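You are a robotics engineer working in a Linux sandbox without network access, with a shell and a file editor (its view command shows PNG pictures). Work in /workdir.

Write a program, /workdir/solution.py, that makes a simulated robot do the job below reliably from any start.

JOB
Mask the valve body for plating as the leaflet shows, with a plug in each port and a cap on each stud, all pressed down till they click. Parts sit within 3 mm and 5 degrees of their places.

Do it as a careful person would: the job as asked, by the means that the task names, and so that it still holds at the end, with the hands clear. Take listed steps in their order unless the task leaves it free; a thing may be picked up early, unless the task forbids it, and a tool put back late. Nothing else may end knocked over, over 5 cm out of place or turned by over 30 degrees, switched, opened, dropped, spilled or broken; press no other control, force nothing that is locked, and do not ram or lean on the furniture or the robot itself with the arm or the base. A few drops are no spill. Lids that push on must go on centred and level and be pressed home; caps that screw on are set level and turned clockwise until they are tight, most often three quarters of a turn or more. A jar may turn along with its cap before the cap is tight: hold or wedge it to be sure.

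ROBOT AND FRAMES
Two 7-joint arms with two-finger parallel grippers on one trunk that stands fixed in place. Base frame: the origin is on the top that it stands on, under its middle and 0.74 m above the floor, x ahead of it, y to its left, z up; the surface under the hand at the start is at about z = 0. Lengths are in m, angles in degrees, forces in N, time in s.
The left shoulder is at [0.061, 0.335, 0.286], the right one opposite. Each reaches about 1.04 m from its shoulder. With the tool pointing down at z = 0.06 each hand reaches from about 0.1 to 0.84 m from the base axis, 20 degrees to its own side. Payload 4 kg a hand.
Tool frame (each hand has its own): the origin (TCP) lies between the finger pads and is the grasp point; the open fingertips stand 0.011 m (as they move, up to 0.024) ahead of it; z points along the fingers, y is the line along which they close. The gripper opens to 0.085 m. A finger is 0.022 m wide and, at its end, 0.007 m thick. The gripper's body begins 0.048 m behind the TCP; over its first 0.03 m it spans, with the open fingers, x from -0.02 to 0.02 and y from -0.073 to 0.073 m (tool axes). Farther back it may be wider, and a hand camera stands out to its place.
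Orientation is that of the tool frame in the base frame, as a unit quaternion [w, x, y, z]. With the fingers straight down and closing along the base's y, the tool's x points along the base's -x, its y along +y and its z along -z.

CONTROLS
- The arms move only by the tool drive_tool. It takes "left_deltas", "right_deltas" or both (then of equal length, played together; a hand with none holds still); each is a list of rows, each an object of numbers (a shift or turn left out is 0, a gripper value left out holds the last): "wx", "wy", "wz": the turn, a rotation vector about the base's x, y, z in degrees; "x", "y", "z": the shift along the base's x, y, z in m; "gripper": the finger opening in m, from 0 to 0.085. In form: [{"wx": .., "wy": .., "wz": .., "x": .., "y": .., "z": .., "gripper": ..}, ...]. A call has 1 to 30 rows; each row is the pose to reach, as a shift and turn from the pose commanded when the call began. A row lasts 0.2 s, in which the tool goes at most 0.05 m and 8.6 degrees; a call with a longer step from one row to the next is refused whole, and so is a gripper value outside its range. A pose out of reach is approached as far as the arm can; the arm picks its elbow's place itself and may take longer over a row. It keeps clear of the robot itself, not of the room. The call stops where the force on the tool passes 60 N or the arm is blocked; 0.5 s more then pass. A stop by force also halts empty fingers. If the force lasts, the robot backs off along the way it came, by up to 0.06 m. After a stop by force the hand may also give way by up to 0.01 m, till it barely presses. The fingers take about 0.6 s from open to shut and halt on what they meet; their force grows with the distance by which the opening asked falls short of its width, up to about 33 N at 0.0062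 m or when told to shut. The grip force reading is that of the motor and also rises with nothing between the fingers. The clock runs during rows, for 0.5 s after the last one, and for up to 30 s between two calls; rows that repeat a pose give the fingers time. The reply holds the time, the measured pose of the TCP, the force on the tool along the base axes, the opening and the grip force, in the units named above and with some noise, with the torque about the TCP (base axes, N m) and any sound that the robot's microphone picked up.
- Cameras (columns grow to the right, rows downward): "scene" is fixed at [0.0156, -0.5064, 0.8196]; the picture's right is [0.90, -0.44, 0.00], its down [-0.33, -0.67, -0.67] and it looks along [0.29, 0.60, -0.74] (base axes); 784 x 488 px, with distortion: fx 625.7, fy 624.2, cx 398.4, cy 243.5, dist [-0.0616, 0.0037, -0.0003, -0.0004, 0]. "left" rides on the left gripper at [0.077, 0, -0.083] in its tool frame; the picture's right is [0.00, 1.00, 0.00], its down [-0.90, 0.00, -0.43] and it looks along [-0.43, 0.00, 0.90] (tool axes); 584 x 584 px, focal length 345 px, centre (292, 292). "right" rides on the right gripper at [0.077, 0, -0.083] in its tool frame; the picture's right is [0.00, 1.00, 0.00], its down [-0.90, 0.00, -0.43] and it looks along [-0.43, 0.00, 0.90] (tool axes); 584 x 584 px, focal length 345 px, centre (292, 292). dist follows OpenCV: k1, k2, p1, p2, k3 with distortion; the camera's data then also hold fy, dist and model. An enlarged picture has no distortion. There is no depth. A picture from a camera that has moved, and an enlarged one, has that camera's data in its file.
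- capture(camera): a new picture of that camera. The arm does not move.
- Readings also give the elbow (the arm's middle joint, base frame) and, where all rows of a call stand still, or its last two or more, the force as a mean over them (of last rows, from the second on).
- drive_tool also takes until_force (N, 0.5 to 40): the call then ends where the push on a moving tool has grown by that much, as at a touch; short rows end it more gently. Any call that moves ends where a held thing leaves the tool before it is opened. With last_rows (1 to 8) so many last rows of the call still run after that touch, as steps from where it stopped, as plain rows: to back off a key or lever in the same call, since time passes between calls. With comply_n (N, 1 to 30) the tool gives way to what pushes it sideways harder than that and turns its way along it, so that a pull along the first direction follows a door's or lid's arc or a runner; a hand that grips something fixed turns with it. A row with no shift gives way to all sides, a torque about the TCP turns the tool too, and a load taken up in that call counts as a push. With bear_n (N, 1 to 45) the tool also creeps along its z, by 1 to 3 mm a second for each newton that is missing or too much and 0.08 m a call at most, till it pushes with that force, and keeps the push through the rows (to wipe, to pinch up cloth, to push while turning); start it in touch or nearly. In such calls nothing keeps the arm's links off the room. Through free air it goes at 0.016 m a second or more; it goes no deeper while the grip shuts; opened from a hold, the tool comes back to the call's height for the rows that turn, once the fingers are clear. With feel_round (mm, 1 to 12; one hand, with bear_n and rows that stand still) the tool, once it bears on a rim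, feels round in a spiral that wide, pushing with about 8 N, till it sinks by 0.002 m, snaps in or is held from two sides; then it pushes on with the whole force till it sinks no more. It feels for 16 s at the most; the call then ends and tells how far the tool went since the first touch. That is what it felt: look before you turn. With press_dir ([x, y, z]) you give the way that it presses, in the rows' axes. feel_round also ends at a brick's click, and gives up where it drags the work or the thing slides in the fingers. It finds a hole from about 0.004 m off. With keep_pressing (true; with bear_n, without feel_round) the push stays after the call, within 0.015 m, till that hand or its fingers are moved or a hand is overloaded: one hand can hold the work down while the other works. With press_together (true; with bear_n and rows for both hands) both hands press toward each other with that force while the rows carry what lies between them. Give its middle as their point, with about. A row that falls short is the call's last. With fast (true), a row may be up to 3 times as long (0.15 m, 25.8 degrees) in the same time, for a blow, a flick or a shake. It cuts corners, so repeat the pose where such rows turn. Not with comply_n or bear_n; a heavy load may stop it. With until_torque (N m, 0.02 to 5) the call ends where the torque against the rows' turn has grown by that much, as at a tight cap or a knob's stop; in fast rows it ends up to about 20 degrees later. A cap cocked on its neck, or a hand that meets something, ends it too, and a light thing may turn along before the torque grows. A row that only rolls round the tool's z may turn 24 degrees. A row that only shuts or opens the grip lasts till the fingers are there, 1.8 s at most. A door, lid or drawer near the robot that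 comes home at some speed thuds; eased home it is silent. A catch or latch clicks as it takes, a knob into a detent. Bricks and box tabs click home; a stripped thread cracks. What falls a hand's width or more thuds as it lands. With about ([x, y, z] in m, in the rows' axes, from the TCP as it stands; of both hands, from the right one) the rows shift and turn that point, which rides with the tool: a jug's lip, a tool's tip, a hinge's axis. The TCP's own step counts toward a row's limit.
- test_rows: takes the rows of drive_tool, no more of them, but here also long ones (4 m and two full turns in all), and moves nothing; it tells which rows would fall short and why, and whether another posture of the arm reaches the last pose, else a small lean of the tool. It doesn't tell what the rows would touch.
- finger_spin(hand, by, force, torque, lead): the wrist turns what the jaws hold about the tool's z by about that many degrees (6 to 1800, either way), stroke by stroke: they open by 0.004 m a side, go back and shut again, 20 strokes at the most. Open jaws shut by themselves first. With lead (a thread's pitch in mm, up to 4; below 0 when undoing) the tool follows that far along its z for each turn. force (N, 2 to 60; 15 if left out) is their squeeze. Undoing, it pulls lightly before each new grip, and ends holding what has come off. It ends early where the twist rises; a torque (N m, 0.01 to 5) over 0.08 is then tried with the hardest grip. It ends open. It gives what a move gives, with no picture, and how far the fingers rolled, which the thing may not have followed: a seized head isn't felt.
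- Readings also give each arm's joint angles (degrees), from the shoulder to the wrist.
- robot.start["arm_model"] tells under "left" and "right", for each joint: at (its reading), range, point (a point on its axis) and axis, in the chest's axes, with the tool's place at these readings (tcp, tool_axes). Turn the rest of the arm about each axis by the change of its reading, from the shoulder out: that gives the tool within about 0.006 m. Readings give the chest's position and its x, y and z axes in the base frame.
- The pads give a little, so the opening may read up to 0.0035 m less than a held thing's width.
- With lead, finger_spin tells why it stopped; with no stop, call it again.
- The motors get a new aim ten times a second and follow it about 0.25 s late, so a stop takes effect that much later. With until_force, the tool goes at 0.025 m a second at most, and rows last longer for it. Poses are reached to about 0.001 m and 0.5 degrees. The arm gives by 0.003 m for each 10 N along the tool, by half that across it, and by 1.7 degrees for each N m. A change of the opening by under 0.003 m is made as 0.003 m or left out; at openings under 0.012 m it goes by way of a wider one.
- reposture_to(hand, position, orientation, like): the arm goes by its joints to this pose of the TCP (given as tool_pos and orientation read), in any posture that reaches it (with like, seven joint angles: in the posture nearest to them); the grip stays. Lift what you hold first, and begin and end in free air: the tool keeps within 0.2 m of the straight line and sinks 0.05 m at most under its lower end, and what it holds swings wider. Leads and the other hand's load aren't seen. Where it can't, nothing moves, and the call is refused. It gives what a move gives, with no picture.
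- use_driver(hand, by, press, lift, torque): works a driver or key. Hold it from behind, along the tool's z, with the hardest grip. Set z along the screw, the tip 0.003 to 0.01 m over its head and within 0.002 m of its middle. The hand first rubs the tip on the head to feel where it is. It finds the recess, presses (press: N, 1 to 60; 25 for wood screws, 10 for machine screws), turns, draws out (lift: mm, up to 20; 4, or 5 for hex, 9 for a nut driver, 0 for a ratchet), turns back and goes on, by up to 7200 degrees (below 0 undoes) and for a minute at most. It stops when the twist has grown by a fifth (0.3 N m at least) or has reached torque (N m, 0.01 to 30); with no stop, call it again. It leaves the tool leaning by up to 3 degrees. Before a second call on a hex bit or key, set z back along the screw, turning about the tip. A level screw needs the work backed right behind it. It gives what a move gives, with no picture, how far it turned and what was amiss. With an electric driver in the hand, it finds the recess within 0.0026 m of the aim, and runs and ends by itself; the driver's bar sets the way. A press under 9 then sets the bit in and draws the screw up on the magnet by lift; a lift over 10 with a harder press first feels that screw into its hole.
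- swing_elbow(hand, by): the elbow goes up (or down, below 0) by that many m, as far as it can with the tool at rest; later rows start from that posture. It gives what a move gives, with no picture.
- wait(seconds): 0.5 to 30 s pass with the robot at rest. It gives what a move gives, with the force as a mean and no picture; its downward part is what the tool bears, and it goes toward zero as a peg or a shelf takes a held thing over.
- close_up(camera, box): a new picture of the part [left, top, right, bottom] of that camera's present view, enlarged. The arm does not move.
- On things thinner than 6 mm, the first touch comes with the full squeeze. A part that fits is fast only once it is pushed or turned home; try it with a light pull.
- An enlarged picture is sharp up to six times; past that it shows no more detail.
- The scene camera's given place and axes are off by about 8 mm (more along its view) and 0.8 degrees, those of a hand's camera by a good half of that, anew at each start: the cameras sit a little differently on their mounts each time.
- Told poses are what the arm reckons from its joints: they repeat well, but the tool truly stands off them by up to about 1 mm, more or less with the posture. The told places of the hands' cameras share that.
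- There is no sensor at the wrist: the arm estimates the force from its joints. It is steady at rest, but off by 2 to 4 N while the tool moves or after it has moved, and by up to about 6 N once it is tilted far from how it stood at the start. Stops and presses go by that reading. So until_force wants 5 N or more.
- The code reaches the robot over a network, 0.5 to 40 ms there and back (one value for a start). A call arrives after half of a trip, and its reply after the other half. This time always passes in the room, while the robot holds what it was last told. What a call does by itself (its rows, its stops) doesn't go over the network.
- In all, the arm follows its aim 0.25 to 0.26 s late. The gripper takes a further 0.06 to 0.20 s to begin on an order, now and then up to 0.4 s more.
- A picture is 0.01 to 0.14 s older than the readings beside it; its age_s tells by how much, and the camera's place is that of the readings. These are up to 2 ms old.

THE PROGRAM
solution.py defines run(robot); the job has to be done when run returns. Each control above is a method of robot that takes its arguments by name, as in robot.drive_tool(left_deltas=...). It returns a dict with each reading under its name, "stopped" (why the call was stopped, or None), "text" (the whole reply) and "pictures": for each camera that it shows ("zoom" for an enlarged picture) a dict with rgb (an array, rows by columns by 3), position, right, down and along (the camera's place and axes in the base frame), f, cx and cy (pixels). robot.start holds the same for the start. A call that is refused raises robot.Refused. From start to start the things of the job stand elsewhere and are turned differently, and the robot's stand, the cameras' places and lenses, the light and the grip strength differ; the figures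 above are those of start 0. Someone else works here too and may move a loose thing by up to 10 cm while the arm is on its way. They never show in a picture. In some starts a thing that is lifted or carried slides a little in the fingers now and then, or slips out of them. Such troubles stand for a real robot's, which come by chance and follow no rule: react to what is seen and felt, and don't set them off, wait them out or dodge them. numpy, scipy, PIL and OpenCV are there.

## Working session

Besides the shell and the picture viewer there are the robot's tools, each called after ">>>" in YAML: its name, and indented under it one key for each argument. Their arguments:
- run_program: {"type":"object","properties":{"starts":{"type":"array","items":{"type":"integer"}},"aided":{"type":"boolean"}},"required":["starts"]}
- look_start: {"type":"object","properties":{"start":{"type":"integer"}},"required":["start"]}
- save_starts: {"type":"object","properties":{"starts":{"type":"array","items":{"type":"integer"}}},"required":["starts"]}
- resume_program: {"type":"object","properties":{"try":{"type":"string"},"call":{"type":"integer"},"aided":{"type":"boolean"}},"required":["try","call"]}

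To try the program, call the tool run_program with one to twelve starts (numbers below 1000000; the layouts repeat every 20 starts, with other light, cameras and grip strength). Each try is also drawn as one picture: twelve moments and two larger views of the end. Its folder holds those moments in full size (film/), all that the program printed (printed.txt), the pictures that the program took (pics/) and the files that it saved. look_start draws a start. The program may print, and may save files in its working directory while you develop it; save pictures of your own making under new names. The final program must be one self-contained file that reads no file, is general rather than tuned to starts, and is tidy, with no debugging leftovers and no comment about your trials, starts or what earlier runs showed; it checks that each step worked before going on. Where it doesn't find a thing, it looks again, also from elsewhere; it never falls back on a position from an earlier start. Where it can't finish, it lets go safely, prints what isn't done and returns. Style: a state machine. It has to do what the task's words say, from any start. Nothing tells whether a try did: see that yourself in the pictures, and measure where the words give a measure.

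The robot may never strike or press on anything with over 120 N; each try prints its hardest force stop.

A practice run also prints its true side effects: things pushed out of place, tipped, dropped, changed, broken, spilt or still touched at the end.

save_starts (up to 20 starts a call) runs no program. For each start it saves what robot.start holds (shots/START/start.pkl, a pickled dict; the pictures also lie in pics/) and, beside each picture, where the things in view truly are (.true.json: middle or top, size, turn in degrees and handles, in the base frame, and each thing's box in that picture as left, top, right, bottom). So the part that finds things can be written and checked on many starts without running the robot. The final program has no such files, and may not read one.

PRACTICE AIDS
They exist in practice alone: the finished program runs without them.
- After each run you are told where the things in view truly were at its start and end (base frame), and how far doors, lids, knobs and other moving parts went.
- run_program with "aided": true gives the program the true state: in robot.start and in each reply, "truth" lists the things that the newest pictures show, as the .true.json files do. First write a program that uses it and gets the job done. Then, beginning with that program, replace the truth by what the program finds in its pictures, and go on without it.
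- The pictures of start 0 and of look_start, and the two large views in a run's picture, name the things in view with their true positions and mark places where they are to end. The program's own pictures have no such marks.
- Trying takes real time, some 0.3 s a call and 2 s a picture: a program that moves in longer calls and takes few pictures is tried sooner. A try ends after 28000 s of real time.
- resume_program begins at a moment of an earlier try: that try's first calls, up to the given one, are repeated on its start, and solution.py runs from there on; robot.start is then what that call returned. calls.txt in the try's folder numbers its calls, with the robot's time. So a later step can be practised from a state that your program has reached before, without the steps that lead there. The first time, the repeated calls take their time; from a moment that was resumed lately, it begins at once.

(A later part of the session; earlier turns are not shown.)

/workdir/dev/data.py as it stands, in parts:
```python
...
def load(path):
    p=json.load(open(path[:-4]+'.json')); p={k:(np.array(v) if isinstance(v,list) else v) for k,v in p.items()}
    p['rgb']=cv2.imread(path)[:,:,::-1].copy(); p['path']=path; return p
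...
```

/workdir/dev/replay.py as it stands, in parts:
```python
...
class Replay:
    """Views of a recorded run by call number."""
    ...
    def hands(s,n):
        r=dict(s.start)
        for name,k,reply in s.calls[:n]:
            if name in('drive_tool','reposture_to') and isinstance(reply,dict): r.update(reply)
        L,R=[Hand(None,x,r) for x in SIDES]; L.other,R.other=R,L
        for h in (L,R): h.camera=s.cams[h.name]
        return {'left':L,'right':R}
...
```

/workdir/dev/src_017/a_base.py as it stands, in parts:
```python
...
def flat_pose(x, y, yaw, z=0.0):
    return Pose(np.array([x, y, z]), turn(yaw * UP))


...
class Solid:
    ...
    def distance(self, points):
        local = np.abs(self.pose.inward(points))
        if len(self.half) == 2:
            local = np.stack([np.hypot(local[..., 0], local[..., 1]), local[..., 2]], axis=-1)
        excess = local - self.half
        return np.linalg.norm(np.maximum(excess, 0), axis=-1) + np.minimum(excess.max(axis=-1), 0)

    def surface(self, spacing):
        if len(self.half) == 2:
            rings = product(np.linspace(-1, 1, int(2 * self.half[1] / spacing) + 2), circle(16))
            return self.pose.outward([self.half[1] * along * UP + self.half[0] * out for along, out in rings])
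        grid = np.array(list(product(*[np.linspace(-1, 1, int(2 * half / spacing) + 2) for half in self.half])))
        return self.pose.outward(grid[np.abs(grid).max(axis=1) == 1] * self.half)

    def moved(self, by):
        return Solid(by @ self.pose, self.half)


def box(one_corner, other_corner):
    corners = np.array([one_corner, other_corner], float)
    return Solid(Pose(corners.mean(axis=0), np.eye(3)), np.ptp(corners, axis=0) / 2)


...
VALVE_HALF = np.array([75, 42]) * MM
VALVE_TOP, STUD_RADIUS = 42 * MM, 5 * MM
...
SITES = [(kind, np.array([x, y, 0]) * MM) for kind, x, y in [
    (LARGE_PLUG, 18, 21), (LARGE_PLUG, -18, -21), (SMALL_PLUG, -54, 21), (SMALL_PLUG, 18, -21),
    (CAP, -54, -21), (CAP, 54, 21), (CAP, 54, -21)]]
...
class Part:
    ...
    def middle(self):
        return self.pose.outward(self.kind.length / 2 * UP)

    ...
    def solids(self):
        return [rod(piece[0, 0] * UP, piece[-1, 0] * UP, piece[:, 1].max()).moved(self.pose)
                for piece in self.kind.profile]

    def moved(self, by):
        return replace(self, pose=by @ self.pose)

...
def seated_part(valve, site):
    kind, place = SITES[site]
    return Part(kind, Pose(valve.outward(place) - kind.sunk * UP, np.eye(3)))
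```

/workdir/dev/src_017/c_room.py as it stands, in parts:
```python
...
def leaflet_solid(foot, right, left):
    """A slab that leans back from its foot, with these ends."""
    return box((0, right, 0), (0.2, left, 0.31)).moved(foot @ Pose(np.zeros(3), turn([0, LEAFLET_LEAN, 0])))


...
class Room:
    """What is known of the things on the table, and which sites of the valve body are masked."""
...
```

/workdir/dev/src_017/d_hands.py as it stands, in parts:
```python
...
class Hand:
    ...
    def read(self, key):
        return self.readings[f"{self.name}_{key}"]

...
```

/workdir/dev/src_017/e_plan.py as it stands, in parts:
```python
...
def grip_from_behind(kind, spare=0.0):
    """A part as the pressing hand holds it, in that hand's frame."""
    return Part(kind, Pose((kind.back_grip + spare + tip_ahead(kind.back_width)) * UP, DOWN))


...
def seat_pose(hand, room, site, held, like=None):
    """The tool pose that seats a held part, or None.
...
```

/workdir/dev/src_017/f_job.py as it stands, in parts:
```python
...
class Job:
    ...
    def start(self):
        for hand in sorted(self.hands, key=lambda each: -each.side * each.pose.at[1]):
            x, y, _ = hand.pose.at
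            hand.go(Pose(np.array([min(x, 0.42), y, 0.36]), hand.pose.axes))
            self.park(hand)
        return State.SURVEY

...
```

```bash
cd /workdir && sed -n 683,760p runs/017_start61/log.txt | cut -c1-200; echo ......; sed -n 575,606p runs/017_start64/log.txt | cut -c1-200;  sed -n 626,680p runs/017_start64/log.txt | cut -c1-200; cat dev/pics.py
```

```text
   #418 close_up left
   fit_part cap m0.93 mid [375.99  -0.53   9.04] axis [0.02 1.   0.04] low -0.0 d [0.14 0.46 0.54] (0.0s)
   fit_part cap m0.94 mid [376.04  -0.94   8.41] axis [-0.02 -1.   -0.01] low -0.2 d [ 0.18  0.05 -0.09] (0.0s)
   fit_part cap m0.93 mid [376.    -0.51   9.01] axis [0.02 1.   0.05] low -0.1 d [ 0.14  0.48 -4.99] (0.1s)
   fit_part cap m0.94 mid [376.04  -0.8    8.49] axis [-0.02 -1.   -0.05] low -0.6 d [ 0.18  0.19 -5.51] (0.0s)
   faces_right_way True (0.0s)
   fit_part cap m1.00 mid [376.    -0.78   8.46] axis [-0.02 -1.   -0.05] low -0.6 d [-0.04  0.02 -0.03] (0.0s)
   fit_part cap m0.88 mid [376.09  -0.8    8.44] axis [-0.01 -1.   -0.05] low -0.7 d [ 0.05 -0.   -0.05] (0.0s)
   find_part cap m0.94 mid [376.04  -0.8    9.11] axis [-0.02 -1.   -0.05] low 0.0 (0.5s)
== PLAN site 6 left call 418 real 924
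   best_grasp left cost 0.0 w17 open29 lean 0 mid [-11.98  -0.    17.82] axis [-1.    0.    0.05] (0.2s)
== PICK site 6 left call 418 real 924
   #419 repos l t750 [320.2  -8.8 254.5] F [0.2, -0.4, -0.1] w42.9    q [ 52  15   0  99   0  59 -74]
   #420 repos l t754 [376.1  10.5 206.8] F [-0.5, -2.4, -1.1] w42.9    q [  46   24    2   94    0   60 -133]
   #422 drive l t755 [376.6  12.5 105.2] F [-1.6, -0.7, -1.2] w28.9    q 
   #423 close_up left
   fit_part cap m1.00 mid [375.89  -0.83   9.03] axis [-0.03 -1.   -0.05] low -0.1 d [-0.16 -0.04 -0.08] (0.0s)
   faces_right_way True (0.1s)
   #424 drive l t758 [376.3  11.2  56.3] F [-0.2, -0.4, -0.7] w28.9 {'until_force': 10}   q 
   #425 drive l t760 [375.4  10.2  27. ] F [-0.3, -0.7, -0.9] w28.9 {'until_force': 10}   q 
   #426 drive l t761 [376.4  10.9  26.9] F [-0.3, -0.4, -0.2] w28.9    q 
   #427 drive l t762 [376.4  10.9  26.8] F [0.0, -0.2, 0.0] w12.9    q 
   #428 drive l t764 [376.6  11.2  57.2] F [0.1, 0.1, -0.4] w12.9 {'until_force': 15}   q 
   #429 drive l t766 [375.1  11.7 207.3] F [0.3, -0.4, -1.1] w12.9    q 
== HAND_OVER site 6 left call 429 real 943
   #430 repos l t772 [306.3 114.4 204.6] F [-2.0, -1.6, -1.6] w12.5    q [-13  32   0 136 -65  70 -27]
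   #431 drive l t773 [300.3  60.  180.3] F [-0.5, -2.0, -1.8] w12.5    q 
   #432 repos r t775 [ 233.1 -432.3  334.3] F [-1.4, 1.1, 0.2] w25.5    q [-37  -8   0 109  -4  87  -8]
   #433 repos r t777 [ 285.2 -235.4  329.7] F [-0.5, 0.8, 0.8] w25.5    q [ -5  -3  -3 110 -19  84 -19]
   #434 repos r t779 [338.1 -38.5 324.6] F [-1.6, 1.4, 0.2] w25.5    q [ 20  11  -2  98 -32  74 -16]
   #435 drive r t780 [317.1   5.4 242.8] F [0.0, 0.0, 0.4] w30.8    q 
   #436 close_up left
   #437 close_up right
   fit_part cap m0.07 mid [300.72  39.28 188.73] axis [ 0.23 -0.4   0.89] low 172.7 d [-0.33  0.25  5.43] (0.0s)
!! SETBACK hand_over Setback the cap can't be made out in the fingers
== RECOVER site 6 left call 437 real 966
   #439 drive r t782 [332.4 -27.6 302.8] F [-1.6, 0.9, 0.1] w30.4    q 
   #441 drive l t783 [307.6 123.8 209.6] F [-1.7, -0.7, -3.1] w12.5    q 
== PUT_DOWN site 6 left call 441 real 971
   #442 repos r t785 [ 281.5 -228.6  315.3] F [-0.9, 1.2, 0.0] w30.8    q [  0  -4   0 112 -19  80 -20]
   #443 repos r t787 [ 231.  -429.3  327.7] F [0.2, 0.7, 0.5] w30.8    q [-36  -8   1 111  -4  86  -8]
   #444 repos r t789 [ 179.9 -630.2  340. ] F [-0.6, 0.9, 0.4] w30.8    q [-56   1  12  98   0  79   0]
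   #445 repos l t792 [273.6  86.4 256.8] F [-0.6, -0.9, -1.0] w12.5    q [  8  -2  -4 132 -50  51  -1]
   #446 repos l t795 [239.1  48.8 303.3] F [-1.1, -0.2, -1.2] w12.5    q [ 51  -3  -5 112   0  59   0]
   #447 capture left
   search_valve [260. -10.  42.] yaw -90.0 (0.5s)
   #448 repos l t798 [386.7  -0.2 207.8] F [-0.6, -1.0, -1.4] w12.5    q [ 45  26   0  91   0  62 -43]
   #449 drive l t800 [386.7   0.3 107.1] F [-1.5, -0.6, -1.4] w12.5    q 
   #450 drive l t804 [386.8  -0.4  28.5] F [-0.6, -1.4, 0.0] w12.5 {'until_force': 8}   q 
   #451 drive l t805 [386.8  -0.4  28.5] F [-0.8, -1.5, 0.1] w30.8    q 
   #453 drive l t807 [387.   -0.8 210.3] F [-0.5, -1.1, 0.3] w30.8    q 
== CHOOSE site 6 left call 453 real 1012
== INSPECT site 6 left call 453 real 1012
   #454 repos l t810 [334.8  42.1 303.1] F [-0.3, -1.7, -1.7] w30.8    q [ 41   5  -5 103   0  59   0]
   #455 capture left
   search_valve [258. -10.  42.] yaw -90.0 (0.5s)
   #456 close_up left
   #457 repos l t812 [264.  -29.1 303.2] F [-1.5, -0.3, -0.7] w30.8    q [ 58   7  -5 100   4  60 -18]
   #458 close_up left
   fit_part cap m0.93 mid [391.35  -1.44   9.11] axis [ 1.   -0.02 -0.  ] low 0.6 d [0.23 0.6  0.61] (0.0s)
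   fit_part cap m0.96 mid [391.    -1.4    8.71] axis [-1.    0.02 -0.03] low -0.1 d [-0.12  0.64  0.21] (0.0s)
   fit_part cap m0.95 mid [391.46  -1.45   9.15] axis [ 1.   -0.03  0.08] low -0.4 d [ 0.34  0.59 -4.85] (0.0s)
   fit_part cap m0.96 mid [391.03  -1.4    8.68] axis [-1.    0.03 -0.04] low -0.2 d [-0.08  0.64 -5.32] (0.0s)
   faces_right_way True (0.0s)
   fit_part cap m1.00 mid [390.91  -1.36   8.69] axis [-1.    0.02 -0.03] low -0.1 d [-0.09  0.04 -0.02] (0.0s)
   fit_part cap m0.93 mid [391.11  -1.43   8.67] axis [-1.    0.03 -0.03] low -0.2 d [ 0.11 -0.03 -0.04] (0.0s)
   find_part cap m0.96 mid [391.    -1.4    8.82] axis [-1.    0.02 -0.03] low 0.0 (0.4s)
== PLAN site 6 left call 458 real 1021
   best_grasp left cost 0.0 w17 open29 lean 0 mid [-12.     0.    18.11] axis [-1.    0.    0.03] (0.2s)
== PICK site 6 left call 458 real 1021
   #459 repos l t814 [403.6  -1.7 205.9] F [-0.3, -0.5, -0.7] w30.8    q [ 43  27   0  88   0  63 -42]
   #461 drive l t816 [402.2  -1.5 105.6] F [-0.5, -0.3, -0.6] w28.1    q 
   #462 close_up left
   fit_part cap m1.00 mid [390.87  -1.38   8.74] axis [-1.    0.02 -0.03] low -0.1 d [-0.13  0.02 -0.08] (0.0s)
   faces_right_way True (0.1s)
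   #463 drive l t818 [402.8  -2.5  56.8] F [0.3, 0.1, -1.2] w28.1 {'until_force': 10}   q 
   #464 drive l t820 [403.2  -0.9  57.1] F [-0.4, -0.7, -0.9] w28.1    q 
   #465 drive l t822 [402.6  -1.7  26.5] F [0.5, -1.9, 0.2] w28.1 {'until_force': 10}   q 
......
   covered (0, 0.98) (0.0s)
   covered (1, 0.99) (0.0s)
   covered (2, 0.97) (0.0s)
   covered (3, 0.97) (0.0s)
   covered (4, 0.94) (0.0s)
   covered (5, 0.93) (0.0s)
== CHOOSE site 6 right call 353 real 771
== INSPECT site 6 right call 353 real 771
   #354 repos r t598 [ 328.6 -184.8  303.1] F [-0.2, -0.2, 0.1] w25.5    q [ 30  -7   2 115   0  60   0]
   #355 capture right
   search_valve [260. -59.  42.] yaw -90.0 (0.5s)
   #356 close_up right
   #357 repos r t600 [328.2 -84.2 302.6] F [1.0, -0.9, 1.2] w25.5    q [ 37   1  -8 107   4  60 -18]
   #358 close_up right
   fit_part cap m0.81 mid [ 379.93 -167.4     3.51] axis [ 0.66  0.75 -0.  ] low -5.0 d [ 0.39 -0.75 -4.99] (0.0s)
   fit_part cap m0.79 mid [ 379.63 -167.74    3.43] axis [-0.67 -0.74  0.1 ] low -6.4 d [ 0.1  -1.1  -5.07] (0.0s)
   fit_part cap m0.79 mid [ 379.63 -167.74    3.48] axis [-0.67 -0.74  0.1 ] low -6.4 d [  0.1   -1.1  -10.52] (0.0s)
   fit_part cap m0.81 mid [ 379.74 -167.61    3.51] axis [ 0.67  0.74 -0.1 ] low -6.1 d [  0.2   -0.97 -10.49] (0.1s)
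   faces_right_way False (0.0s)
   fit_part cap m1.00 mid [ 379.73 -167.74    3.54] axis [-0.66 -0.74  0.1 ] low -6.3 d [-0.   -0.12  0.03] (0.0s)
   fit_part cap m0.94 mid [ 378.31 -169.13    3.52] axis [-0.67 -0.73  0.1 ] low -6.3 d [-1.43 -1.52  0.01] (0.0s)
   find_part cap m0.97 mid [ 379.74 -167.61    9.78] axis [-0.67 -0.74  0.1 ] low 0.0 (0.5s)
== PLAN site 6 right call 358 real 779
   best_grasp right cost 0.0 w17 open29 lean 0 mid [-11.95  -0.    17.15] axis [-1.  -0.  -0.1] (0.2s)
== PICK site 6 right call 358 real 779
   #359 repos r t603 [ 387.3 -159.   206.9] F [1.0, -0.6, 0.9] w25.5    q [ 26  15   0 108   0  56  20]
   #361 drive r t605 [ 388.  -158.8  105. ] F [-0.2, -0.8, 1.2] w28.7    q 
   #362 close_up right
   fit_part cap m0.88 mid [ 379.02 -166.93    9.68] axis [-0.66 -0.74  0.09] low -0.1 d [-0.71  0.68 -0.11] (0.0s)
   faces_right_way True (0.1s)
   #363 drive r t608 [ 387.  -157.8   56.5] F [1.9, -0.5, 0.9] w28.7 {'until_force': 10}   q 
   #364 drive r t610 [ 387.1 -158.    26.7] F [0.5, -0.4, 1.8] w28.7 {'until_force': 10}   q 
== PUT_DOWN site 6 right call 380 real 815
   #381 repos l t634 [283.  215.8 322.9] F [1.1, -0.5, -1.8] w30.4    q [ 16  -3   7 109 -14  81 -30]
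   #382 repos l t636 [231.5 423.  331.8] F [0.8, -0.2, -0.5] w30.4    q [-31 -10   1 111  -2  86 -12]
   #383 repos l t639 [180.  630.  339.8] F [0.1, -0.4, -0.2] w30.4    q [-57   1  11  98   0  79   0]
   #384 repos r t642 [272.8 -86.3 256.9] F [-0.8, 0.0, 1.3] w13.6    q [  9  -2  -4 132 -49  51  -2]
   #385 repos r t645 [239.1 -48.9 303. ] F [0.0, -0.4, 1.1] w13.6    q [ 50  -3  -6 112   0  59   1]
   #386 capture right
   search_valve [260. -61.  42.] yaw -90.0 (0.5s)
   #387 repos r t648 [375.   13.  207.5] F [0.5, 0.0, 0.2] w13.6    q [46 26 -1 91  0 62 43]
   #388 drive r t650 [373.8  13.3 106.1] F [0.4, -1.7, 1.0] w13.6    q 
   #389 drive r t654 [375.   13.3  27.9] F [0.4, -1.0, 2.0] w13.6 {'until_force': 8}   q 
   #390 drive r t655 [375.   13.2  27.8] F [0.3, -1.2, 2.1] w31.5    q 
   #392 drive r t657 [375.4  13.5 210.7] F [0.0, -2.2, 0.9] w31.5    q 
== CHOOSE site 6 right call 392 real 861
== INSPECT site 6 right call 392 real 861
   #393 repos r t659 [335.4 -41.8 302.8] F [1.1, 0.0, 1.8] w31.5    q [ 47   4   1 103   0  59   0]
   #394 capture right
   search_valve None (0.5s)
   #395 close_up right
   #396 repos r t662 [264.7  29.6 302.9] F [0.9, -0.4, 0.1] w31.5    q [ 57   7  -5 100   4  60 -18]
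   #397 close_up right
   fit_part cap m0.87 mid [375.23   0.79   5.68] axis [-0.01  1.   -0.05] low -3.4 d [ 0.87  0.53 -2.82] (0.0s)
   fit_part cap m0.80 mid [375.29  -0.51   5.24] axis [ 0.01 -0.99  0.12] low -4.9 d [ 0.93 -0.77 -3.26] (0.0s)
   fit_part cap m0.78 mid [375.2    0.37   6.01] axis [ 0.   -0.99  0.15] low -4.5 d [ 0.84  0.11 -7.99] (0.0s)
   fit_part cap m0.75 mid [375.28   0.35   5.28] axis [-0.01  1.   -0.05] low -3.8 d [ 0.91  0.09 -8.72] (0.0s)
   faces_right_way True (0.0s)
   fit_part cap m1.00 mid [375.35   1.35   5.7 ] axis [-0.02  1.   -0.05] low -3.4 d [0.12 0.56 0.03] (0.0s)
   fit_part cap m0.89 mid [375.15   0.16   5.67] axis [-0.01  1.   -0.05] low -3.4 d [-0.08 -0.63 -0.01] (0.0s)
   find_part cap m0.94 mid [375.23   0.79   9.04] axis [-0.01  1.   -0.05] low 0.0 (0.5s)
== PLAN site 6 right call 397 real 872
   best_grasp right cost 0.0 w17 open29 lean 0 mid [-11.99  -0.    17.89] axis [-1.   -0.    0.05] (0.2s)
== PICK site 6 right call 397 real 872
   #398 repos r t666 [319.9   9.1 254.8] F [0.4, -0.3, 1.1] w31.5    q [ 54  14   2  99   0  59 -74]
   #399 repos r t670 [375.3 -11.  207.2] F [0.7, -0.6, 0.2] w31.5    q [  46   24    1   94    0   60 -133]
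   #401 drive r t671 [374.7 -11.2 103.9] F [0.0, -0.2, 0.9] w28.3    q 
   #402 close_up right
   fit_part cap m1.00 mid [374.72   1.4    8.94] axis [-0.02  1.   -0.05] low -0.1 d [-0.51  0.61 -0.11] (0.0s)
   faces_right_way True (0.1s)
   #403 drive r t674 [375.3 -10.5  57.1] F [0.8, -0.5, 1.3] w28.3 {'until_force': 10}   q 
   #404 drive r t676 [375.3 -11.5  27. ] F [0.1, -0.7, 1.1] w28.3 {'until_force': 10}   q 
   #405 drive r t677 [374.3 -10.4  27.2] F [0.4, 0.9, 0.0] w28.3    q 
   #406 drive r t678 [374.7  -9.9  27.2] F [1.2, -0.3, 1.6] w13.6    q 
   #407 drive r t680 [375.2 -10.6  56.8] F [1.0, -1.4, 0.5] w13.6 {'until_force': 15}   q 
   #408 drive r t682 [374.8 -10.5 207. ] F [-0.3, -0.5, 0.6] w13.6    q 
== HAND_OVER site 6 right call 408 real 898
   #409 repos r t688 [ 306.5 -114.6  204.1] F [-0.4, 0.8, 1.0] w13.6    q [-13  33   0 136 -65  70 -27]
   #410 drive r t689 [299.9 -59.5 180.5] F [-1.0, -0.2, 1.3] w13.6    q 
   #411 repos l t691 [233.  432.2 335.3] F [-0.2, 1.3, -0.9] w30.4    q [-37  -8   0 109  -4  87  -8]
   #412 repos l t693 [286.4 235.5 329.7] F [-0.4, 1.8, -0.8] w30.4    q [ -4  -3  -3 109 -18  84 -20]
   #413 repos l t695 [338.6  38.9 325.2] F [0.3, 0.1, -1.5] w30.4    q [ 22  11   0  98 -32  74 -16]
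   #414 drive l t696 [316.8  -5.3 244.1] F [0.3, 0.1, -0.3] w30.4    q 
   #415 close_up right
   #416 close_up left
   fit_part cap m0.89 mid [300.55 -38.09 183.7 ] axis [0.23 0.43 0.87] low 167.5 d [-0.24  0.38  0.75] (0.0s)
   measure_held HELD front [ 1.91  0.37 18.17] axis [-1.    0.    0.01] m0.89 (0.1s)
"""map harness call number -> picture file"""
import re,glob,sys
def picmap(run):
    ns=[int(m.group(1)) for m in (re.match(r'   #(\d+) (capture|close_up) ',l) for l in open(run+'/log.txt')) if m]
    fs=sorted(glob.glob(run+'/pics/*.png'),key=lambda f:int(f.split('/')[-1].split('_')[0]))
    fs=[f for f in fs if not f.split('/')[-1].startswith('000_')]
    return dict(zip(ns,fs))
if __name__=='__main__':
    m=picmap(sys.argv[1]); print(' '.join(m[int(a)] for a in sys.argv[2:]))
```

```bash
cd /workdir && grep -n "^==\|seat \|SETBACK\|best_grasp\|REFUSED" runs/017_start77/log.txt | cut -c1-150 | tail -70; python3 - <<'E'
import pickle
s,c=pickle.load(open('runs/017_start77/calls.pkl','rb'))
for n in (391,392,395,396): print(n,c[n-1][0],c[n-1][1], c[n-1][2] if isinstance(c[n-1][2],str) else '')
E
```

```text
305:== INSPECT site 2 left call 181 real 377
319:== PLAN site 2 left call 186 real 385
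320:   best_grasp right cost 1.1 w18 open30 lean 0 mid [-8.96 -0.   18.44] axis [-0.99 -0.    0.13] (0.4s)
321:== PICK site 2 left call 186 real 386
337:== HAND_OVER site 2 right call 201 real 411
359:== ALIGN site 2 left call 219 real 456
368:   seat [ 283.65 -315.87   78.07] yaw -160.7
369:== PRESS site 2 left call 224 real 472
375:== CHECK site 2 left call 230 real 488
381:== CHOOSE site 3 left call 231 real 489
382:== INSPECT site 3 left call 231 real 489
397:== PLAN site 3 left call 237 real 501
398:   best_grasp right cost 2.3 w18 open30 lean 12 mid [-8.98 -0.   18.69] axis [-1.    0.   -0.09] (0.7s)
399:== PICK site 3 left call 237 real 502
413:== HAND_OVER site 3 right call 250 real 527
439:== ALIGN site 3 left call 272 real 568
447:   seat [ 210.6  -273.55   78.14] yaw -37.4
448:== PRESS site 3 left call 276 real 575
454:== CHECK site 3 left call 282 real 588
461:== CHOOSE site 4 left call 283 real 589
462:== INSPECT site 4 left call 283 real 589
482:== PLAN site 4 right call 293 real 609
483:   best_grasp right cost 0.0 w17 open29 lean 0 mid [-12.    -0.    18.35] axis [-1.   -0.   -0.01] (0.2s)
484:== PICK site 4 right call 293 real 609
496:== HAND_OVER site 4 right call 303 real 628
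521:== ALIGN site 4 left call 324 real 677
530:   seat [ 283.82 -273.65   82.42] yaw -154.7
531:== PRESS site 4 left call 329 real 693
538:== CHECK site 4 left call 336 real 712
546:== CHOOSE site 5 left call 337 real 713
547:== INSPECT site 5 left call 337 real 713
563:== PLAN site 5 left call 343 real 723
564:   best_grasp right cost 0.5 w17 open29 lean 0 mid [-12.    -0.    18.29] axis [-1.   -0.   -0.01] (0.4s)
565:== PICK site 5 left call 343 real 723
579:!! SETBACK pick Setback the right hand didn't get hold of the cap
580:== RECOVER site 5 right call 355 real 741
582:== CHOOSE site 5 right call 357 real 742
583:== INSPECT site 5 right call 357 real 742
598:== PLAN site 5 right call 362 real 749
599:   best_grasp right cost 0.0 w17 open29 lean 0 mid [-12.    -0.    18.14] axis [-1.   -0.   -0.02] (0.4s)
600:== PICK site 5 right call 362 real 749
611:== HAND_OVER site 5 right call 371 real 763
634:== ALIGN site 5 left call 390 real 809
636:   #392 REFUSED reposture_to it found no way there; nothing moved
640:   #396 REFUSED reposture_to it found no way there; nothing moved
641:!! SETBACK align Setback the left hand found no way
642:== RECOVER site 5 left call 396 real 829
643:== PUT_DOWN site 5 left call 396 real 829
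652:== CHOOSE site 5 left call 404 real 856
653:== INSPECT site 5 left call 404 real 856
668:== PLAN site 5 left call 409 real 863
669:   best_grasp right cost 0.5 w17 open29 lean 0 mid [-12.    0.   18.4] axis [-1.  0. -0.] (0.4s)
670:== PICK site 5 left call 409 real 864
688:== HAND_OVER site 5 right call 425 real 898
714:== ALIGN site 5 left call 447 real 953
723:   seat [ 174.52 -316.06   82.75] yaw 50.8
724:== PRESS site 5 left call 452 real 970
731:== CHECK site 5 left call 459 real 1017
740:== CHOOSE site 6 left call 460 real 1019
741:== INSPECT site 6 left call 460 real 1019
761:== PLAN site 6 left call 469 real 1038
762:   best_grasp right cost 0.5 w17 open29 lean 0 mid [-12.    -0.    18.12] axis [-1.   -0.   -0.02] (0.2s)
763:== PICK site 6 left call 469 real 1038
779:== HAND_OVER site 6 right call 483 real 1069
804:== ALIGN site 6 left call 504 real 1120
812:   seat [ 173.46 -273.94   81.73] yaw -18.0
813:== PRESS site 6 left call 508 real 1133
819:== CHECK site 6 left call 514 real 1150
829:== CHOOSE site 7 left call 515 real 1152
830:== FINISH site 7 left call 515 real 1152
391 reposture_to {'hand': 'left', 'position': [0.24088283000938548, -0.17233002928043323, 0.21328285483743026], 'orientation': [0.12421795238377106, 0.9834190518057752, -0.12698832842609337, -0.0364805879141239], 'like': [63.65373023963958, 28.320220924927362, 0.0, 88.84292235830279, -14.08579563108293, 53.99616208205931, -41.51163020131207]} 
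392 reposture_to {'hand': 'left', 'position': [0.17506566001877102, -0.3157600585608664, 0.22096570967486048], 'orientation': [0.009018018863160402, 0.9581502123490688, -0.28580261505613985, 0.013554008200165661], 'like': [80.33727487527977, 52.334814790673, 0.0, 40.00085645935455, 0.9374735181066427, 86.05051477907459, -47.170482907425665]} it found no way there; nothing moved
395 reposture_to {'hand': 'left', 'position': [0.2476828300093855, -0.07773002928043321, 0.26573285483743025], 'orientation': [0.004512328030437822, 0.95838654301013, -0.285345320126687, 0.007274706498299277], 'like': [65.48130008891128, 20.451186103433873, 0.0, 88.98915467016779, 0.3075295764754742, 69.622265523964, -32.425793800834825]} 
396 reposture_to {'hand': 'left', 'position': [0.17506566001877102, -0.3157600585608664, 0.22096570967486048], 'orientation': [0.009018018863160402, 0.9581502123490688, -0.28580261505613985, 0.013554008200165661], 'like': [80.33727487527977, 52.334814790673, 0.0, 40.00085645935455, 0.9374735181066427, 86.05051477907459, -47.170482907425665]} it found no way there; nothing moved
```

```bash
cd /workdir && cat dev/t_seat.py; python3 - <<'E'
import json,glob
rows=[]
for s in range(20):
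    th={}
    for f in glob.glob(f'shots/{s}/**/*.true.json',recursive=True):
        d=json.load(open(f))
        for t in (d if isinstance(d,list) else d.get('things',[])):
            th.setdefault(t.get('name'),t)
    v=th.get('valve body'); l=th.get('masking leaflet'); p=th.get('plug holder')
    print(s, v and (v.get('middle'),v.get('turn') or v.get('turned')), l and l.get('middle'), p and p.get('middle'))
E
```

```text
exec(open('dev/capset.py').read().split('def episodes')[0])
import glob
runs={}
for run in sorted(glob.glob('runs/01[13456]_*')): runs[int(run.split('start')[1])%20]=run
rng=np.random.default_rng(0)
for lay in sorted(runs)[int(sys.argv[1])::2]:
    r=Replay(runs[lay]); room=Room(); views=[r.view(n) for n in looks(r.blocks('SURVEY')[0][1])]
    room.leaflet=find_leaflet(views); room.rectifier=find_rectifier(views)
    v=nums([l for l in r.log if l.startswith('VALVE')][0]); hs=list(r.hands(10).values()); out=[]; tmax=0
    for site in range(7):
        room.filled=set(range(site)); kind=SITES[site][0]; res=[]
        for h in hs:
            ks=[]
            for k in range(6):
                room.valve=flat_pose(v[0]*MM+rng.normal()*.0006,v[1]*MM+rng.normal()*.0006,v[3],VALVE_TOP)
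                held=grip_from_behind(kind,rng.uniform(0,6)*MM); held=Part(kind,Pose(held.pose.at+rng.normal(size=3)*[.0015,.0008,0],frame_round(np.r_[rng.normal(size=2)*[.025,.01],-1])))
                t=time.time(); p=seat_pose(h,room,site,held); tmax=max(tmax,time.time()-t)
                ks.append(0 if p is None else min(kept_margin(p.raised(z),kind.back_width+2*RELEASE_GAP,room.solids()) for z in (0,.025,.05)))
            res.append('%.1f'%min(1,min(ks)) if max(ks)>0 else '---')
        out.append('/'.join(res).replace('1.0','ok'))
    print(lay,'  '.join(out),'t%.1f'%tmax,flush=True)
0 (None, None) None None
1 (None, None) None None
2 (None, None) None None
3 (None, None) None None
4 (None, None) None None
5 (None, None) None None
6 (None, None) None None
7 (None, None) None None
8 (None, None) None None
9 (None, None) None None
10 (None, None) None None
11 (None, None) None None
12 (None, None) None None
13 (None, None) None None
14 (None, None) None None
15 (None, None) None None
16 (None, None) None None
17 (None, None) None None
18 (None, None) None None
19 (None, None) None None
```

```bash
cd /workdir && f=$(ls shots/0/*/*.true.json shots/0/*.true.json 2>/dev/null | head -1); echo $f; head -c 700 $f; echo; head -30 dev/capset.py; for r in $(ls -d runs/01[13456789]_*); do echo "$(( ${r##*start} % 20 )) $(grep ^VALVE $r/log.txt | cut -c1-50)"; done | sort -n -u -k1,1
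```

```text
shots/0/pics/000_left.true.json
{"time_s": 0.0, "things": [{"name": "valve body", "centre": [0.173, -0.079, 0.032], "size": [0.15, 0.084, 0.064], "yaw": 45.0, "tilt": 0, "foot_top_z": [0.0, 0.064]}, {"name": "large masking plug", "centre": [0.331, -0.006, 0.01], "size": [0.023, 0.023, 0.041], "yaw": 162.0, "tilt": 104, "foot_top_z": [-0.008, 0.029], "box": [157, 71, 202, 99]}, {"name": "large masking plug", "centre": [0.186, 0.174, 0.01], "size": [0.023, 0.023, 0.041], "yaw": 136.0, "tilt": 104, "foot_top_z": [-0.006, 0.026]}, {"name": "small masking plug", "centre": [0.304, 0.165, 0.008], "size": [0.018, 0.018, 0.041], "yaw": 20.0, "tilt": 97, "foot_top_z": [-0.005, 0.022], "box": [335, 39, 379, 65]}, {"name": "small mask
"""dataset of cap looks: (run, call, kind of look, believed part, truly right?)"""
exec(open('dev/replay.py').read())
def part_from(l,kind=None):
    v=[float(x) for x in re.findall(r'-?\d+\.\d*',l.split(' mid ')[1])]
    mid,ax=np.array(v[:3])*MM,unit(v[3:6]); k=kind or CAP
    return Part(k,Pose(mid-ax*k.length/2,frame_round(ax)))
def episodes(run):
    R=Replay(run); out=[]; cur=None; state=None; last=[]
    for l in R.log:
        if l.startswith('=='):
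            state=l.split()[1]; last=[]
            if state=='INSPECT': cur=dict(run=run,lying=[],taker=[],ok=None,hover=[]); out.append(cur)
            if state=='CHECK' and cur and cur.get('pressed'): cur['ok']=True
            if state=='PRESS' and cur: cur['pressed']=True
        m=re.match(r'   #(\d+) close_up',l)
        if m: last.append(int(m.group(1)))
        if cur is None: continue
        if "doesn't go in" in l: cur['ok']=False; cur['pressed']=False
        if state=='INSPECT' and l.startswith('   find_part cap'): cur['part']=part_from(l); cur['lying']+=last[-2:]
        if 'part' not in cur: continue
        if state=='PICK' and l.startswith('   fit_part cap'): cur['part']=part_from(l); cur['lying'].append(last[-1])
        if state=='PICK' and 'faces_right_way False' in l: cur['part']=cur['part'].turned_round()
        if state=='HAND_OVER' and l.startswith('   fit_part cap'): cur['taker'].append((last[-2],last[-1],part_from(l)))
        if state=='ALIGN' and l.startswith('   fit_part cap'): cur['hover'].append((last[-1],part_from(l)))
    return R,[e for e in out if 'part' in e]
RUNS=sorted(glob.glob('runs/011_*'))+sorted(glob.glob('runs/013_*'))
0 VALVE [172.5  -78.38  42.  ] yaw 45.2 filled {0, 1
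1 VALVE [259.9   -9.96  42.  ] yaw -89.1 filled {0, 
2 VALVE [ 236.96 -122.61   42.  ] yaw -53.0 filled {
3 VALVE [179.31 -82.15  42.  ] yaw 18.6 filled {0, 1
4 VALVE [260.84 -60.23  42.  ] yaw -90.1 filled {0, 
5 VALVE [259.2   39.57  41.21] yaw -89.5 filled {0, 
6 VALVE [286.73  94.11  42.  ] yaw -143.1 filled {0,
7 VALVE [293.98 -56.24  41.15] yaw 177.8 filled {0, 
8 VALVE [310.36  -2.47  41.96] yaw -145.1 filled {0,
9 VALVE [239.24  69.87  41.63] yaw -2.2 filled {0, 1
10 VALVE [214.39  46.6   42.  ] yaw 174.1 filled {0, 
11 VALVE [286.34 -63.63  42.  ] yaw -175.9 filled {0,
12 VALVE [190.09 -83.32  42.  ] yaw -2.2 filled {0, 1
13 VALVE [159.33  -2.85  42.  ] yaw 151.3 filled {0, 
14 VALVE [326.56 -22.43  42.  ] yaw -20.1 filled {0, 
15 VALVE [204.17 -72.17  42.  ] yaw 110.5 filled {0, 
16 VALVE [273.72  10.28  42.  ] yaw -88.3 filled {0, 
17 VALVE [ 229.04 -293.9    41.76] yaw -179.6 filled 
18 VALVE [320.43  76.69  42.  ] yaw -176.4 filled {0,
19 VALVE [ 335.04 -150.61   42.02] yaw -95.7 filled {
```

```bash
cd /workdir && cat > dev/t_seat_rand.py <<'E'
exec(open('dev/capset.py').read().split('def episodes')[0])
rng=np.random.default_rng(int(sys.argv[1]))
r=Replay('runs/017_start60'); hs=list(r.hands(10).values())
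bad=0;n=0
while n<120:
    room=Room(); foot=rng.uniform(.43,.51); ly=rng.uniform(-.15,.17)
    room.leaflet=leaflet_solid(flat_pose(foot,0,rng.uniform(-9,9)),ly-.21,ly+.21)
    x,y,yaw=rng.uniform(.13,.38),rng.uniform(-.33,.33),rng.uniform(-180,180)
    valve=flat_pose(x,y,yaw,VALVE_TOP); pts=box((*-VALVE_HALF,-VALVE_TOP),(*VALVE_HALF,0)).moved(valve).surface(.005)
    gap=min(s.distance(pts).min() for s in room.solids())
    if gap<.015: continue
    n+=1; room.valve=valve; miss=[]
    for site in range(7):
        room.filled=set(range(site))
        if all(seat_pose(h,room,site,grip_from_behind(SITES[site][0])) is None for h in hs): miss.append((site,np.round(seated_part(valve,site).middle[:2],3).tolist()))
    if miss: bad+=1; print('%.3f %.3f %.0f foot %.3f gap %.0f'%(x,y,yaw,foot,gap*1e3),miss,flush=True)
print(bad,'of',n)
E
(python3 dev/t_seat_rand.py 0 > /tmp/a0 2>&1 & python3 dev/t_seat_rand.py 1 > /tmp/a1 2>&1; wait); cat /tmp/a0 /tmp/a1
```

```text
0.174 0.240 15 foot 0.499 gap 26 [(2, [0.116, 0.246])]
0.273 -0.326 98 foot 0.472 gap 119 [(2, [0.26, -0.382])]
0.148 -0.016 -26 foot 0.476 gap 17 [(4, [0.091, -0.011])]
0.269 -0.322 77 foot 0.493 gap 110 [(1, [0.286, -0.344]), (2, [0.237, -0.37]), (4, [0.277, -0.379])]
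0.179 0.294 -121 foot 0.472 gap 28 [(3, [0.151, 0.289]), (4, [0.189, 0.351]), (6, [0.132, 0.259])]
0.179 0.311 62 foot 0.448 gap 21 [(2, [0.135, 0.274]), (5, [0.186, 0.369]), (6, [0.223, 0.349])]
0.235 0.322 -30 foot 0.488 gap 39 [(0, [0.261, 0.331]), (2, [0.199, 0.367])]
7 of 120
0.253 0.311 -77 foot 0.461 gap 92 [(2, [0.262, 0.369]), (4, [0.221, 0.359])]
0.226 -0.317 -151 foot 0.464 gap 31 [(0, [0.221, -0.344]), (5, [0.19, -0.362])]
0.319 -0.287 -120 foot 0.482 gap 135 [(6, [0.274, -0.323])]
0.202 0.295 166 foot 0.495 gap 21 [(5, [0.144, 0.288]), (6, [0.154, 0.328])]
0.309 0.306 95 foot 0.453 gap 114 [(0, [0.286, 0.323])]
0.256 0.284 -96 foot 0.465 gap 108 [(2, [0.283, 0.335]), (4, [0.241, 0.34])]
0.238 -0.328 -104 foot 0.438 gap 81 [(0, [0.254, -0.35]), (5, [0.246, -0.385]), (6, [0.205, -0.375])]
7 of 120
```

```bash
cd /workdir && python3 - <<'E'
import pickle,glob,numpy as np
s=pickle.load(open('shots/0/start.pkl','rb'))
m=s['arm_model']['right']
print(m if not isinstance(m,dict) else {k:(v if k!='joints' else [ (j['range'],np.round(j['point'],3).tolist()) for j in v]) for k,v in m.items()})
mx=[];mn=[]
for f in glob.glob('runs/0*/calls.pkl'):
    try: st,c=pickle.load(open(f,'rb'))
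    except Exception as e: continue
    for n,k,r in c:
        if isinstance(r,dict) and 'left_joint angles' in r:
            for h in('left','right'): mx.append(r[h+'_joint angles'])
mx=np.array(mx); print(mx.max(0),mx.min(0))
E
grep -n "repos\|drive" runs/017_start77/log.txt | sed -n '/71[0-9]:/,/73[0-9]:/p' | cut -c1-160 | head -20
```

```text
{'at': [-41.99, 39.25, -84.92, 92.41, 39.26, 84.84, 134.4], 'range': [[-175.0, 175.0], [-126.0, 126.0], [-175.0, 175.0], [2.0, 145.0], [-175.0, 175.0], [-117.0, 117.0], [-175.0, 175.0]], 'point': [[0.06, -0.33, -0.1283], [0.0564, -0.334, 0.0], [0.1511, -0.4278, 0.1629], [0.2467, -0.5131, 0.3299], [0.3887, -0.3611, 0.3155], [0.4624, -0.2856, 0.3061], [0.4625, -0.2853, 0.1386]], 'axis': [[0.0, 0.0, 1.0], [0.6691, 0.7432, 0.0], [-0.4702, 0.4233, -0.7744], [-0.5141, 0.5818, 0.6302], [-0.697, -0.7116, 0.0885], [-0.7145, 0.6997, -0.0002], [-0.0012, -0.0009, 1.0]], 'slides': [False, False, False, False, False, False, False], 'tcp': [0.4627, -0.2852, -0.0034], 'tool_axes': [[-1.0, 0.0001, -0.0012], [0.0001, 1.0, 0.0009], [0.0012, 0.0009, -1.0]]}
[128.2  67.1  88.9 145.3  54.3 118.  168. ] [ -79.1  -31.   -95.6   14.9 -121.    -0.2 -174.3]
711:   #445 drive r t780 [ 311.5 -159.9  225.3] F [2.6, -0.7, -1.0] w30.8    q 
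712:   #446 repos r t783 [ 245.8 -395.2  282.4] F [1.1, 0.5, -1.7] w30.8    q [-46   5   2 115 -18  87 -29]
713:   #447 repos r t785 [ 179.8 -630.1  339.7] F [1.1, 0.4, -0.3] w30.8    q [-55   1  13  98   0  79   0]
715:   #448 repos l t789 [ 241.7 -173.1  214.4] F [1.7, -0.4, 0.9] w13.7    q [ 63  29   0  86 -14  57 -82]
716:   #449 repos l t792 [ 175.1 -316.4  222.2] F [0.4, -0.2, -0.5] w13.7    q [  80   54    0   35    0   90 -130]
717:   #450 drive l t794 [ 175.  -315.8  117.8] F [0.4, 2.4, -1.4] w13.7    q 
725:   #453 drive l t795 [ 175.2 -316.1  112. ] F [0.5, 2.4, -0.6] w13.7 {'until_force': 10}   q 
726:   #454 drive l t798 [ 174.6 -316.3  104.5] F [-0.4, 2.0, 1.6] w13.7 {'until_force': 8} stopped in row 10 (left hand): the force on the tool changed by as m
727:   #455 drive l t811 [ 175.1 -316.    66.3] F [0.0, 3.2, 1.3] w16.7 {'bear_n': 32, 'feel_round': 4} stopped in row 8 (left hand): it sank and bears again, o
728:   #456 drive l t813 [ 175.1 -316.1   66.2] F [-2.7, 17.3, 31.7] w16.7 {'bear_n': 32}   q 
729:   #457 drive l t814 [ 175.  -316.    66.1] F [0.0, 2.6, 0.4] w25.6    q 
730:   #459 drive l t816 [ 175.8 -315.6  188.3] F [0.6, 3.0, 0.6] w25.6    q 
```

```bash
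cd /workdir && cat dev/ed.py && python3 - <<'E'
import glob,re
n=0;multi=[]
for f in sorted(glob.glob('runs/01[1-9]_*/log.txt')):
    t=open(f).read()
    for b in re.split(r'\n(?=== )',t):
        if b.startswith('== ALIGN'):
            n+=1
            fv=re.findall(r'fit_valve .*?(\[[^\]]*\]) \(',b)
            if len(fv)>1: multi.append((f[5:17],b.split('\n')[0][9:16],fv))
print(n,len(multi))
for m in multi: print(m)
E
grep -h "fit_valve" -A0 runs/017_start7[37]/log.txt | cut -c1-100 | tail -32
```

```text
def sub(f,a,b,n=1):
    p='dev/src/'+f; s=open(p).read(); assert s.count(a)==n,(f,a,s.count(a))
    open(p,'w').write(s.replace(a,b))
def between(f,a,b,new):
    p='dev/src/'+f; s=open(p).read(); i=s.index(a); j=s.index(b,i) if b else len(s)
    open(p,'w').write(s[:i]+new+s[j:])
476 34
('013_start0/l', 'site 3 ', ['[0.57 0.   0.   0.17]', '[0.98 1.   1.   1.  ]'])
('013_start1/l', 'site 5 ', ['[1.   1.   0.93 0.96]', '[1.   1.   0.93 0.98]'])
('013_start1/l', 'site 6 ', ['[0. 0. 0. 0.]', '[1. 1. 1. 1.]'])
('013_start10/', 'site 3 ', ['[0.54 0.54 0.   0.  ]', '[1. 1. 1. 1.]'])
('013_start12/', 'site 2 ', ['[0.51 1.   0.   0.03]', '[1.   1.   1.   0.67]'])
('013_start12/', 'site 2 ', ['[0.   1.   0.   0.06]', '[1.   1.   1.   0.69]'])
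('013_start14/', 'site 1 ', ['[0.48 0.   0.19 0.  ]', '[1.   0.97 1.   1.  ]'])
('013_start14/', 'site 2 ', ['[0. 0. 0. 0.]', '[1.   1.   1.   0.67]'])
('013_start14/', 'site 4 ', ['[0.25 0.   0.   0.  ]', '[1.   1.   0.85 1.  ]'])
('013_start15/', 'site 0 ', ['[0. 0. 0. 0.]', '[1.   0.94 0.89 1.  ]'])
('014_start10/', 'site 2 ', ['[0.   0.   0.31 0.06]', '[1.   1.   1.   0.64]'])
('014_start10/', 'site 4 ', ['[0.55 0.54 0.   0.  ]', '[1. 1. 1. 1.]'])
('014_start13/', 'site 0 ', ['[0. 0. 0. 0.]', '[1.   0.97 1.   1.  ]'])
('014_start13/', 'site 3 ', ['[1. 0. 0. 0.]', '[0.95 1.   1.   1.  ]'])
('014_start16/', 'site 0 ', ['[0. 0. 0. 0.]', '[1.   0.97 1.   1.  ]', '[1.   0.97 0.97 1.  ]'])
('014_start3/l', 'site 4 ', ['[0.49 0.23 0.   1.  ]', '[1.   1.   0.98 1.  ]'])
('014_start3/l', 'site 5 ', ['[0. 0. 0. 0.]', '[1.   1.   0.67 1.  ]'])
('014_start5/l', 'site 3 ', ['[0.62 0.   0.   0.53]', '[1.   1.   0.98 1.  ]'])
('014_start5/l', 'site 4 ', ['[0.54 0.   0.23 0.  ]', '[1. 1. 1. 1.]'])
('014_start5/l', 'site 6 ', ['[0.55 0.   0.   0.  ]', '[1. 1. 1. 1.]'])
('014_start9/l', 'site 3 ', ['[0. 0. 0. 0.]', '[1. 1. 1. 1.]'])
('014_start9/l', 'site 4 ', ['[0. 0. 0. 0.]', '[1.   1.   0.88 1.  ]'])
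('014_start9/l', 'site 4 ', ['[0. 0. 0. 0.]', '[1.   1.   0.88 1.  ]'])
('015_start18/', 'site 1 ', ['[0. 0. 0. 0.]', '[1. 1. 1. 1.]'])
('015_start18/', 'site 1 ', ['[0. 0. 0. 0.]', '[1. 1. 1. 1.]'])
('015_start19/', 'site 2 ', ['[0. 0. 0. 0.]', '[1. 1. 1. 1.]'])
('015_start19/', 'site 3 ', ['[0. 0. 0. 0.]', '[1.   1.   1.   0.94]'])
('015_start2/l', 'site 2 ', ['[1.   0.   0.06 0.31]', '[1.   1.   1.   0.72]'])
('015_start2/l', 'site 4 ', ['[0.   1.   0.   0.28]', '[0.98 1.   0.77 1.  ]'])
('015_start7/l', 'site 4 ', ['[0. 0. 0. 0.]', '[1. 1. 1. 1.]'])
('015_start8/l', 'site 0 ', ['[0.19 0.17 0.28 0.11]', '[1.   0.83 0.94 1.  ]'])
('015_start8/l', 'site 2 ', ['[0.57 0.58 0.   0.03]', '[1.   1.   1.   0.69]'])
('015_start9/l', 'site 0 ', ['[0.22 0.   0.19 0.06]', '[1.   0.83 1.   1.  ]'])
('015_start9/l', 'site 2 ', ['[0.55 1.   0.   0.  ]', '[1.   1.   1.   0.64]'])
   fit_valve [ 228.89 -294.96   41.26] yaw -179.5 [0.72 0.86 1.   0.78] (0.0s)
   fit_valve [ 228.75 -294.98   41.26] yaw -179.5 [0.89 1.   1.   0.97] (0.0s)
   fit_valve [ 228.74 -295.08   41.26] yaw -179.6 [0.97 1.   0.89 1.  ] (0.0s)
   fit_valve [ 228.72 -294.95   41.26] yaw -179.5 [0.97 0.97 0.89 1.  ] (0.0s)
--
   fit_valve [ 228.82 -294.91   41.25] yaw -179.6 [0.97 0.81 0.83 1.  ] (0.0s)
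--
   fit_valve [ 228.54 -295.43   41.25] yaw -179.6 [1.   0.81 0.89 1.  ] (0.0s)
--
   fit_valve [ 228.91 -295.04   41.25] yaw -179.7 [1. 1. 1. 1.] (0.0s)
--
   fit_valve [ 229.02 -294.94   41.25] yaw -179.7 [1.   1.   0.97 0.92] (0.0s)
--
   fit_valve [ 228.87 -294.98   41.25] yaw -179.6 [1.   1.   1.   0.97] (0.1s)
--
   fit_valve [ 229.17 -294.93   41.25] yaw -179.6 [1.   1.   1.   0.97] (0.1s)
--
   fit_valve [ 228.96 -295.1    41.25] yaw -179.6 [0.98 1.   1.   1.  ] (0.1s)
--
   fit_valve [ 228.61 -294.74   41.25] yaw -179.7 [1. 1. 1. 1.] (0.1s)
--
   fit_valve [ 229.13 -295.14   41.25] yaw -179.7 [1.   1.   0.94 1.  ] (0.1s)
--
   fit_valve [ 229.42 -295.13   41.25] yaw -179.6 [1. 1. 1. 1.] (0.1s)
--
   fit_valve [ 228.8  -294.74   41.25] yaw -179.5 [1.   1.   0.83 1.  ] (0.1s)
--
   fit_valve [ 228.96 -295.01   41.25] yaw -179.6 [1.   1.   0.96 0.98] (0.1s)
--
   fit_valve [ 228.77 -295.04   41.25] yaw -179.7 [1. 1. 1. 1.] (0.1s)
--
   fit_valve [ 228.68 -294.68   41.25] yaw -179.6 [1. 1. 1. 1.] (0.1s)
```

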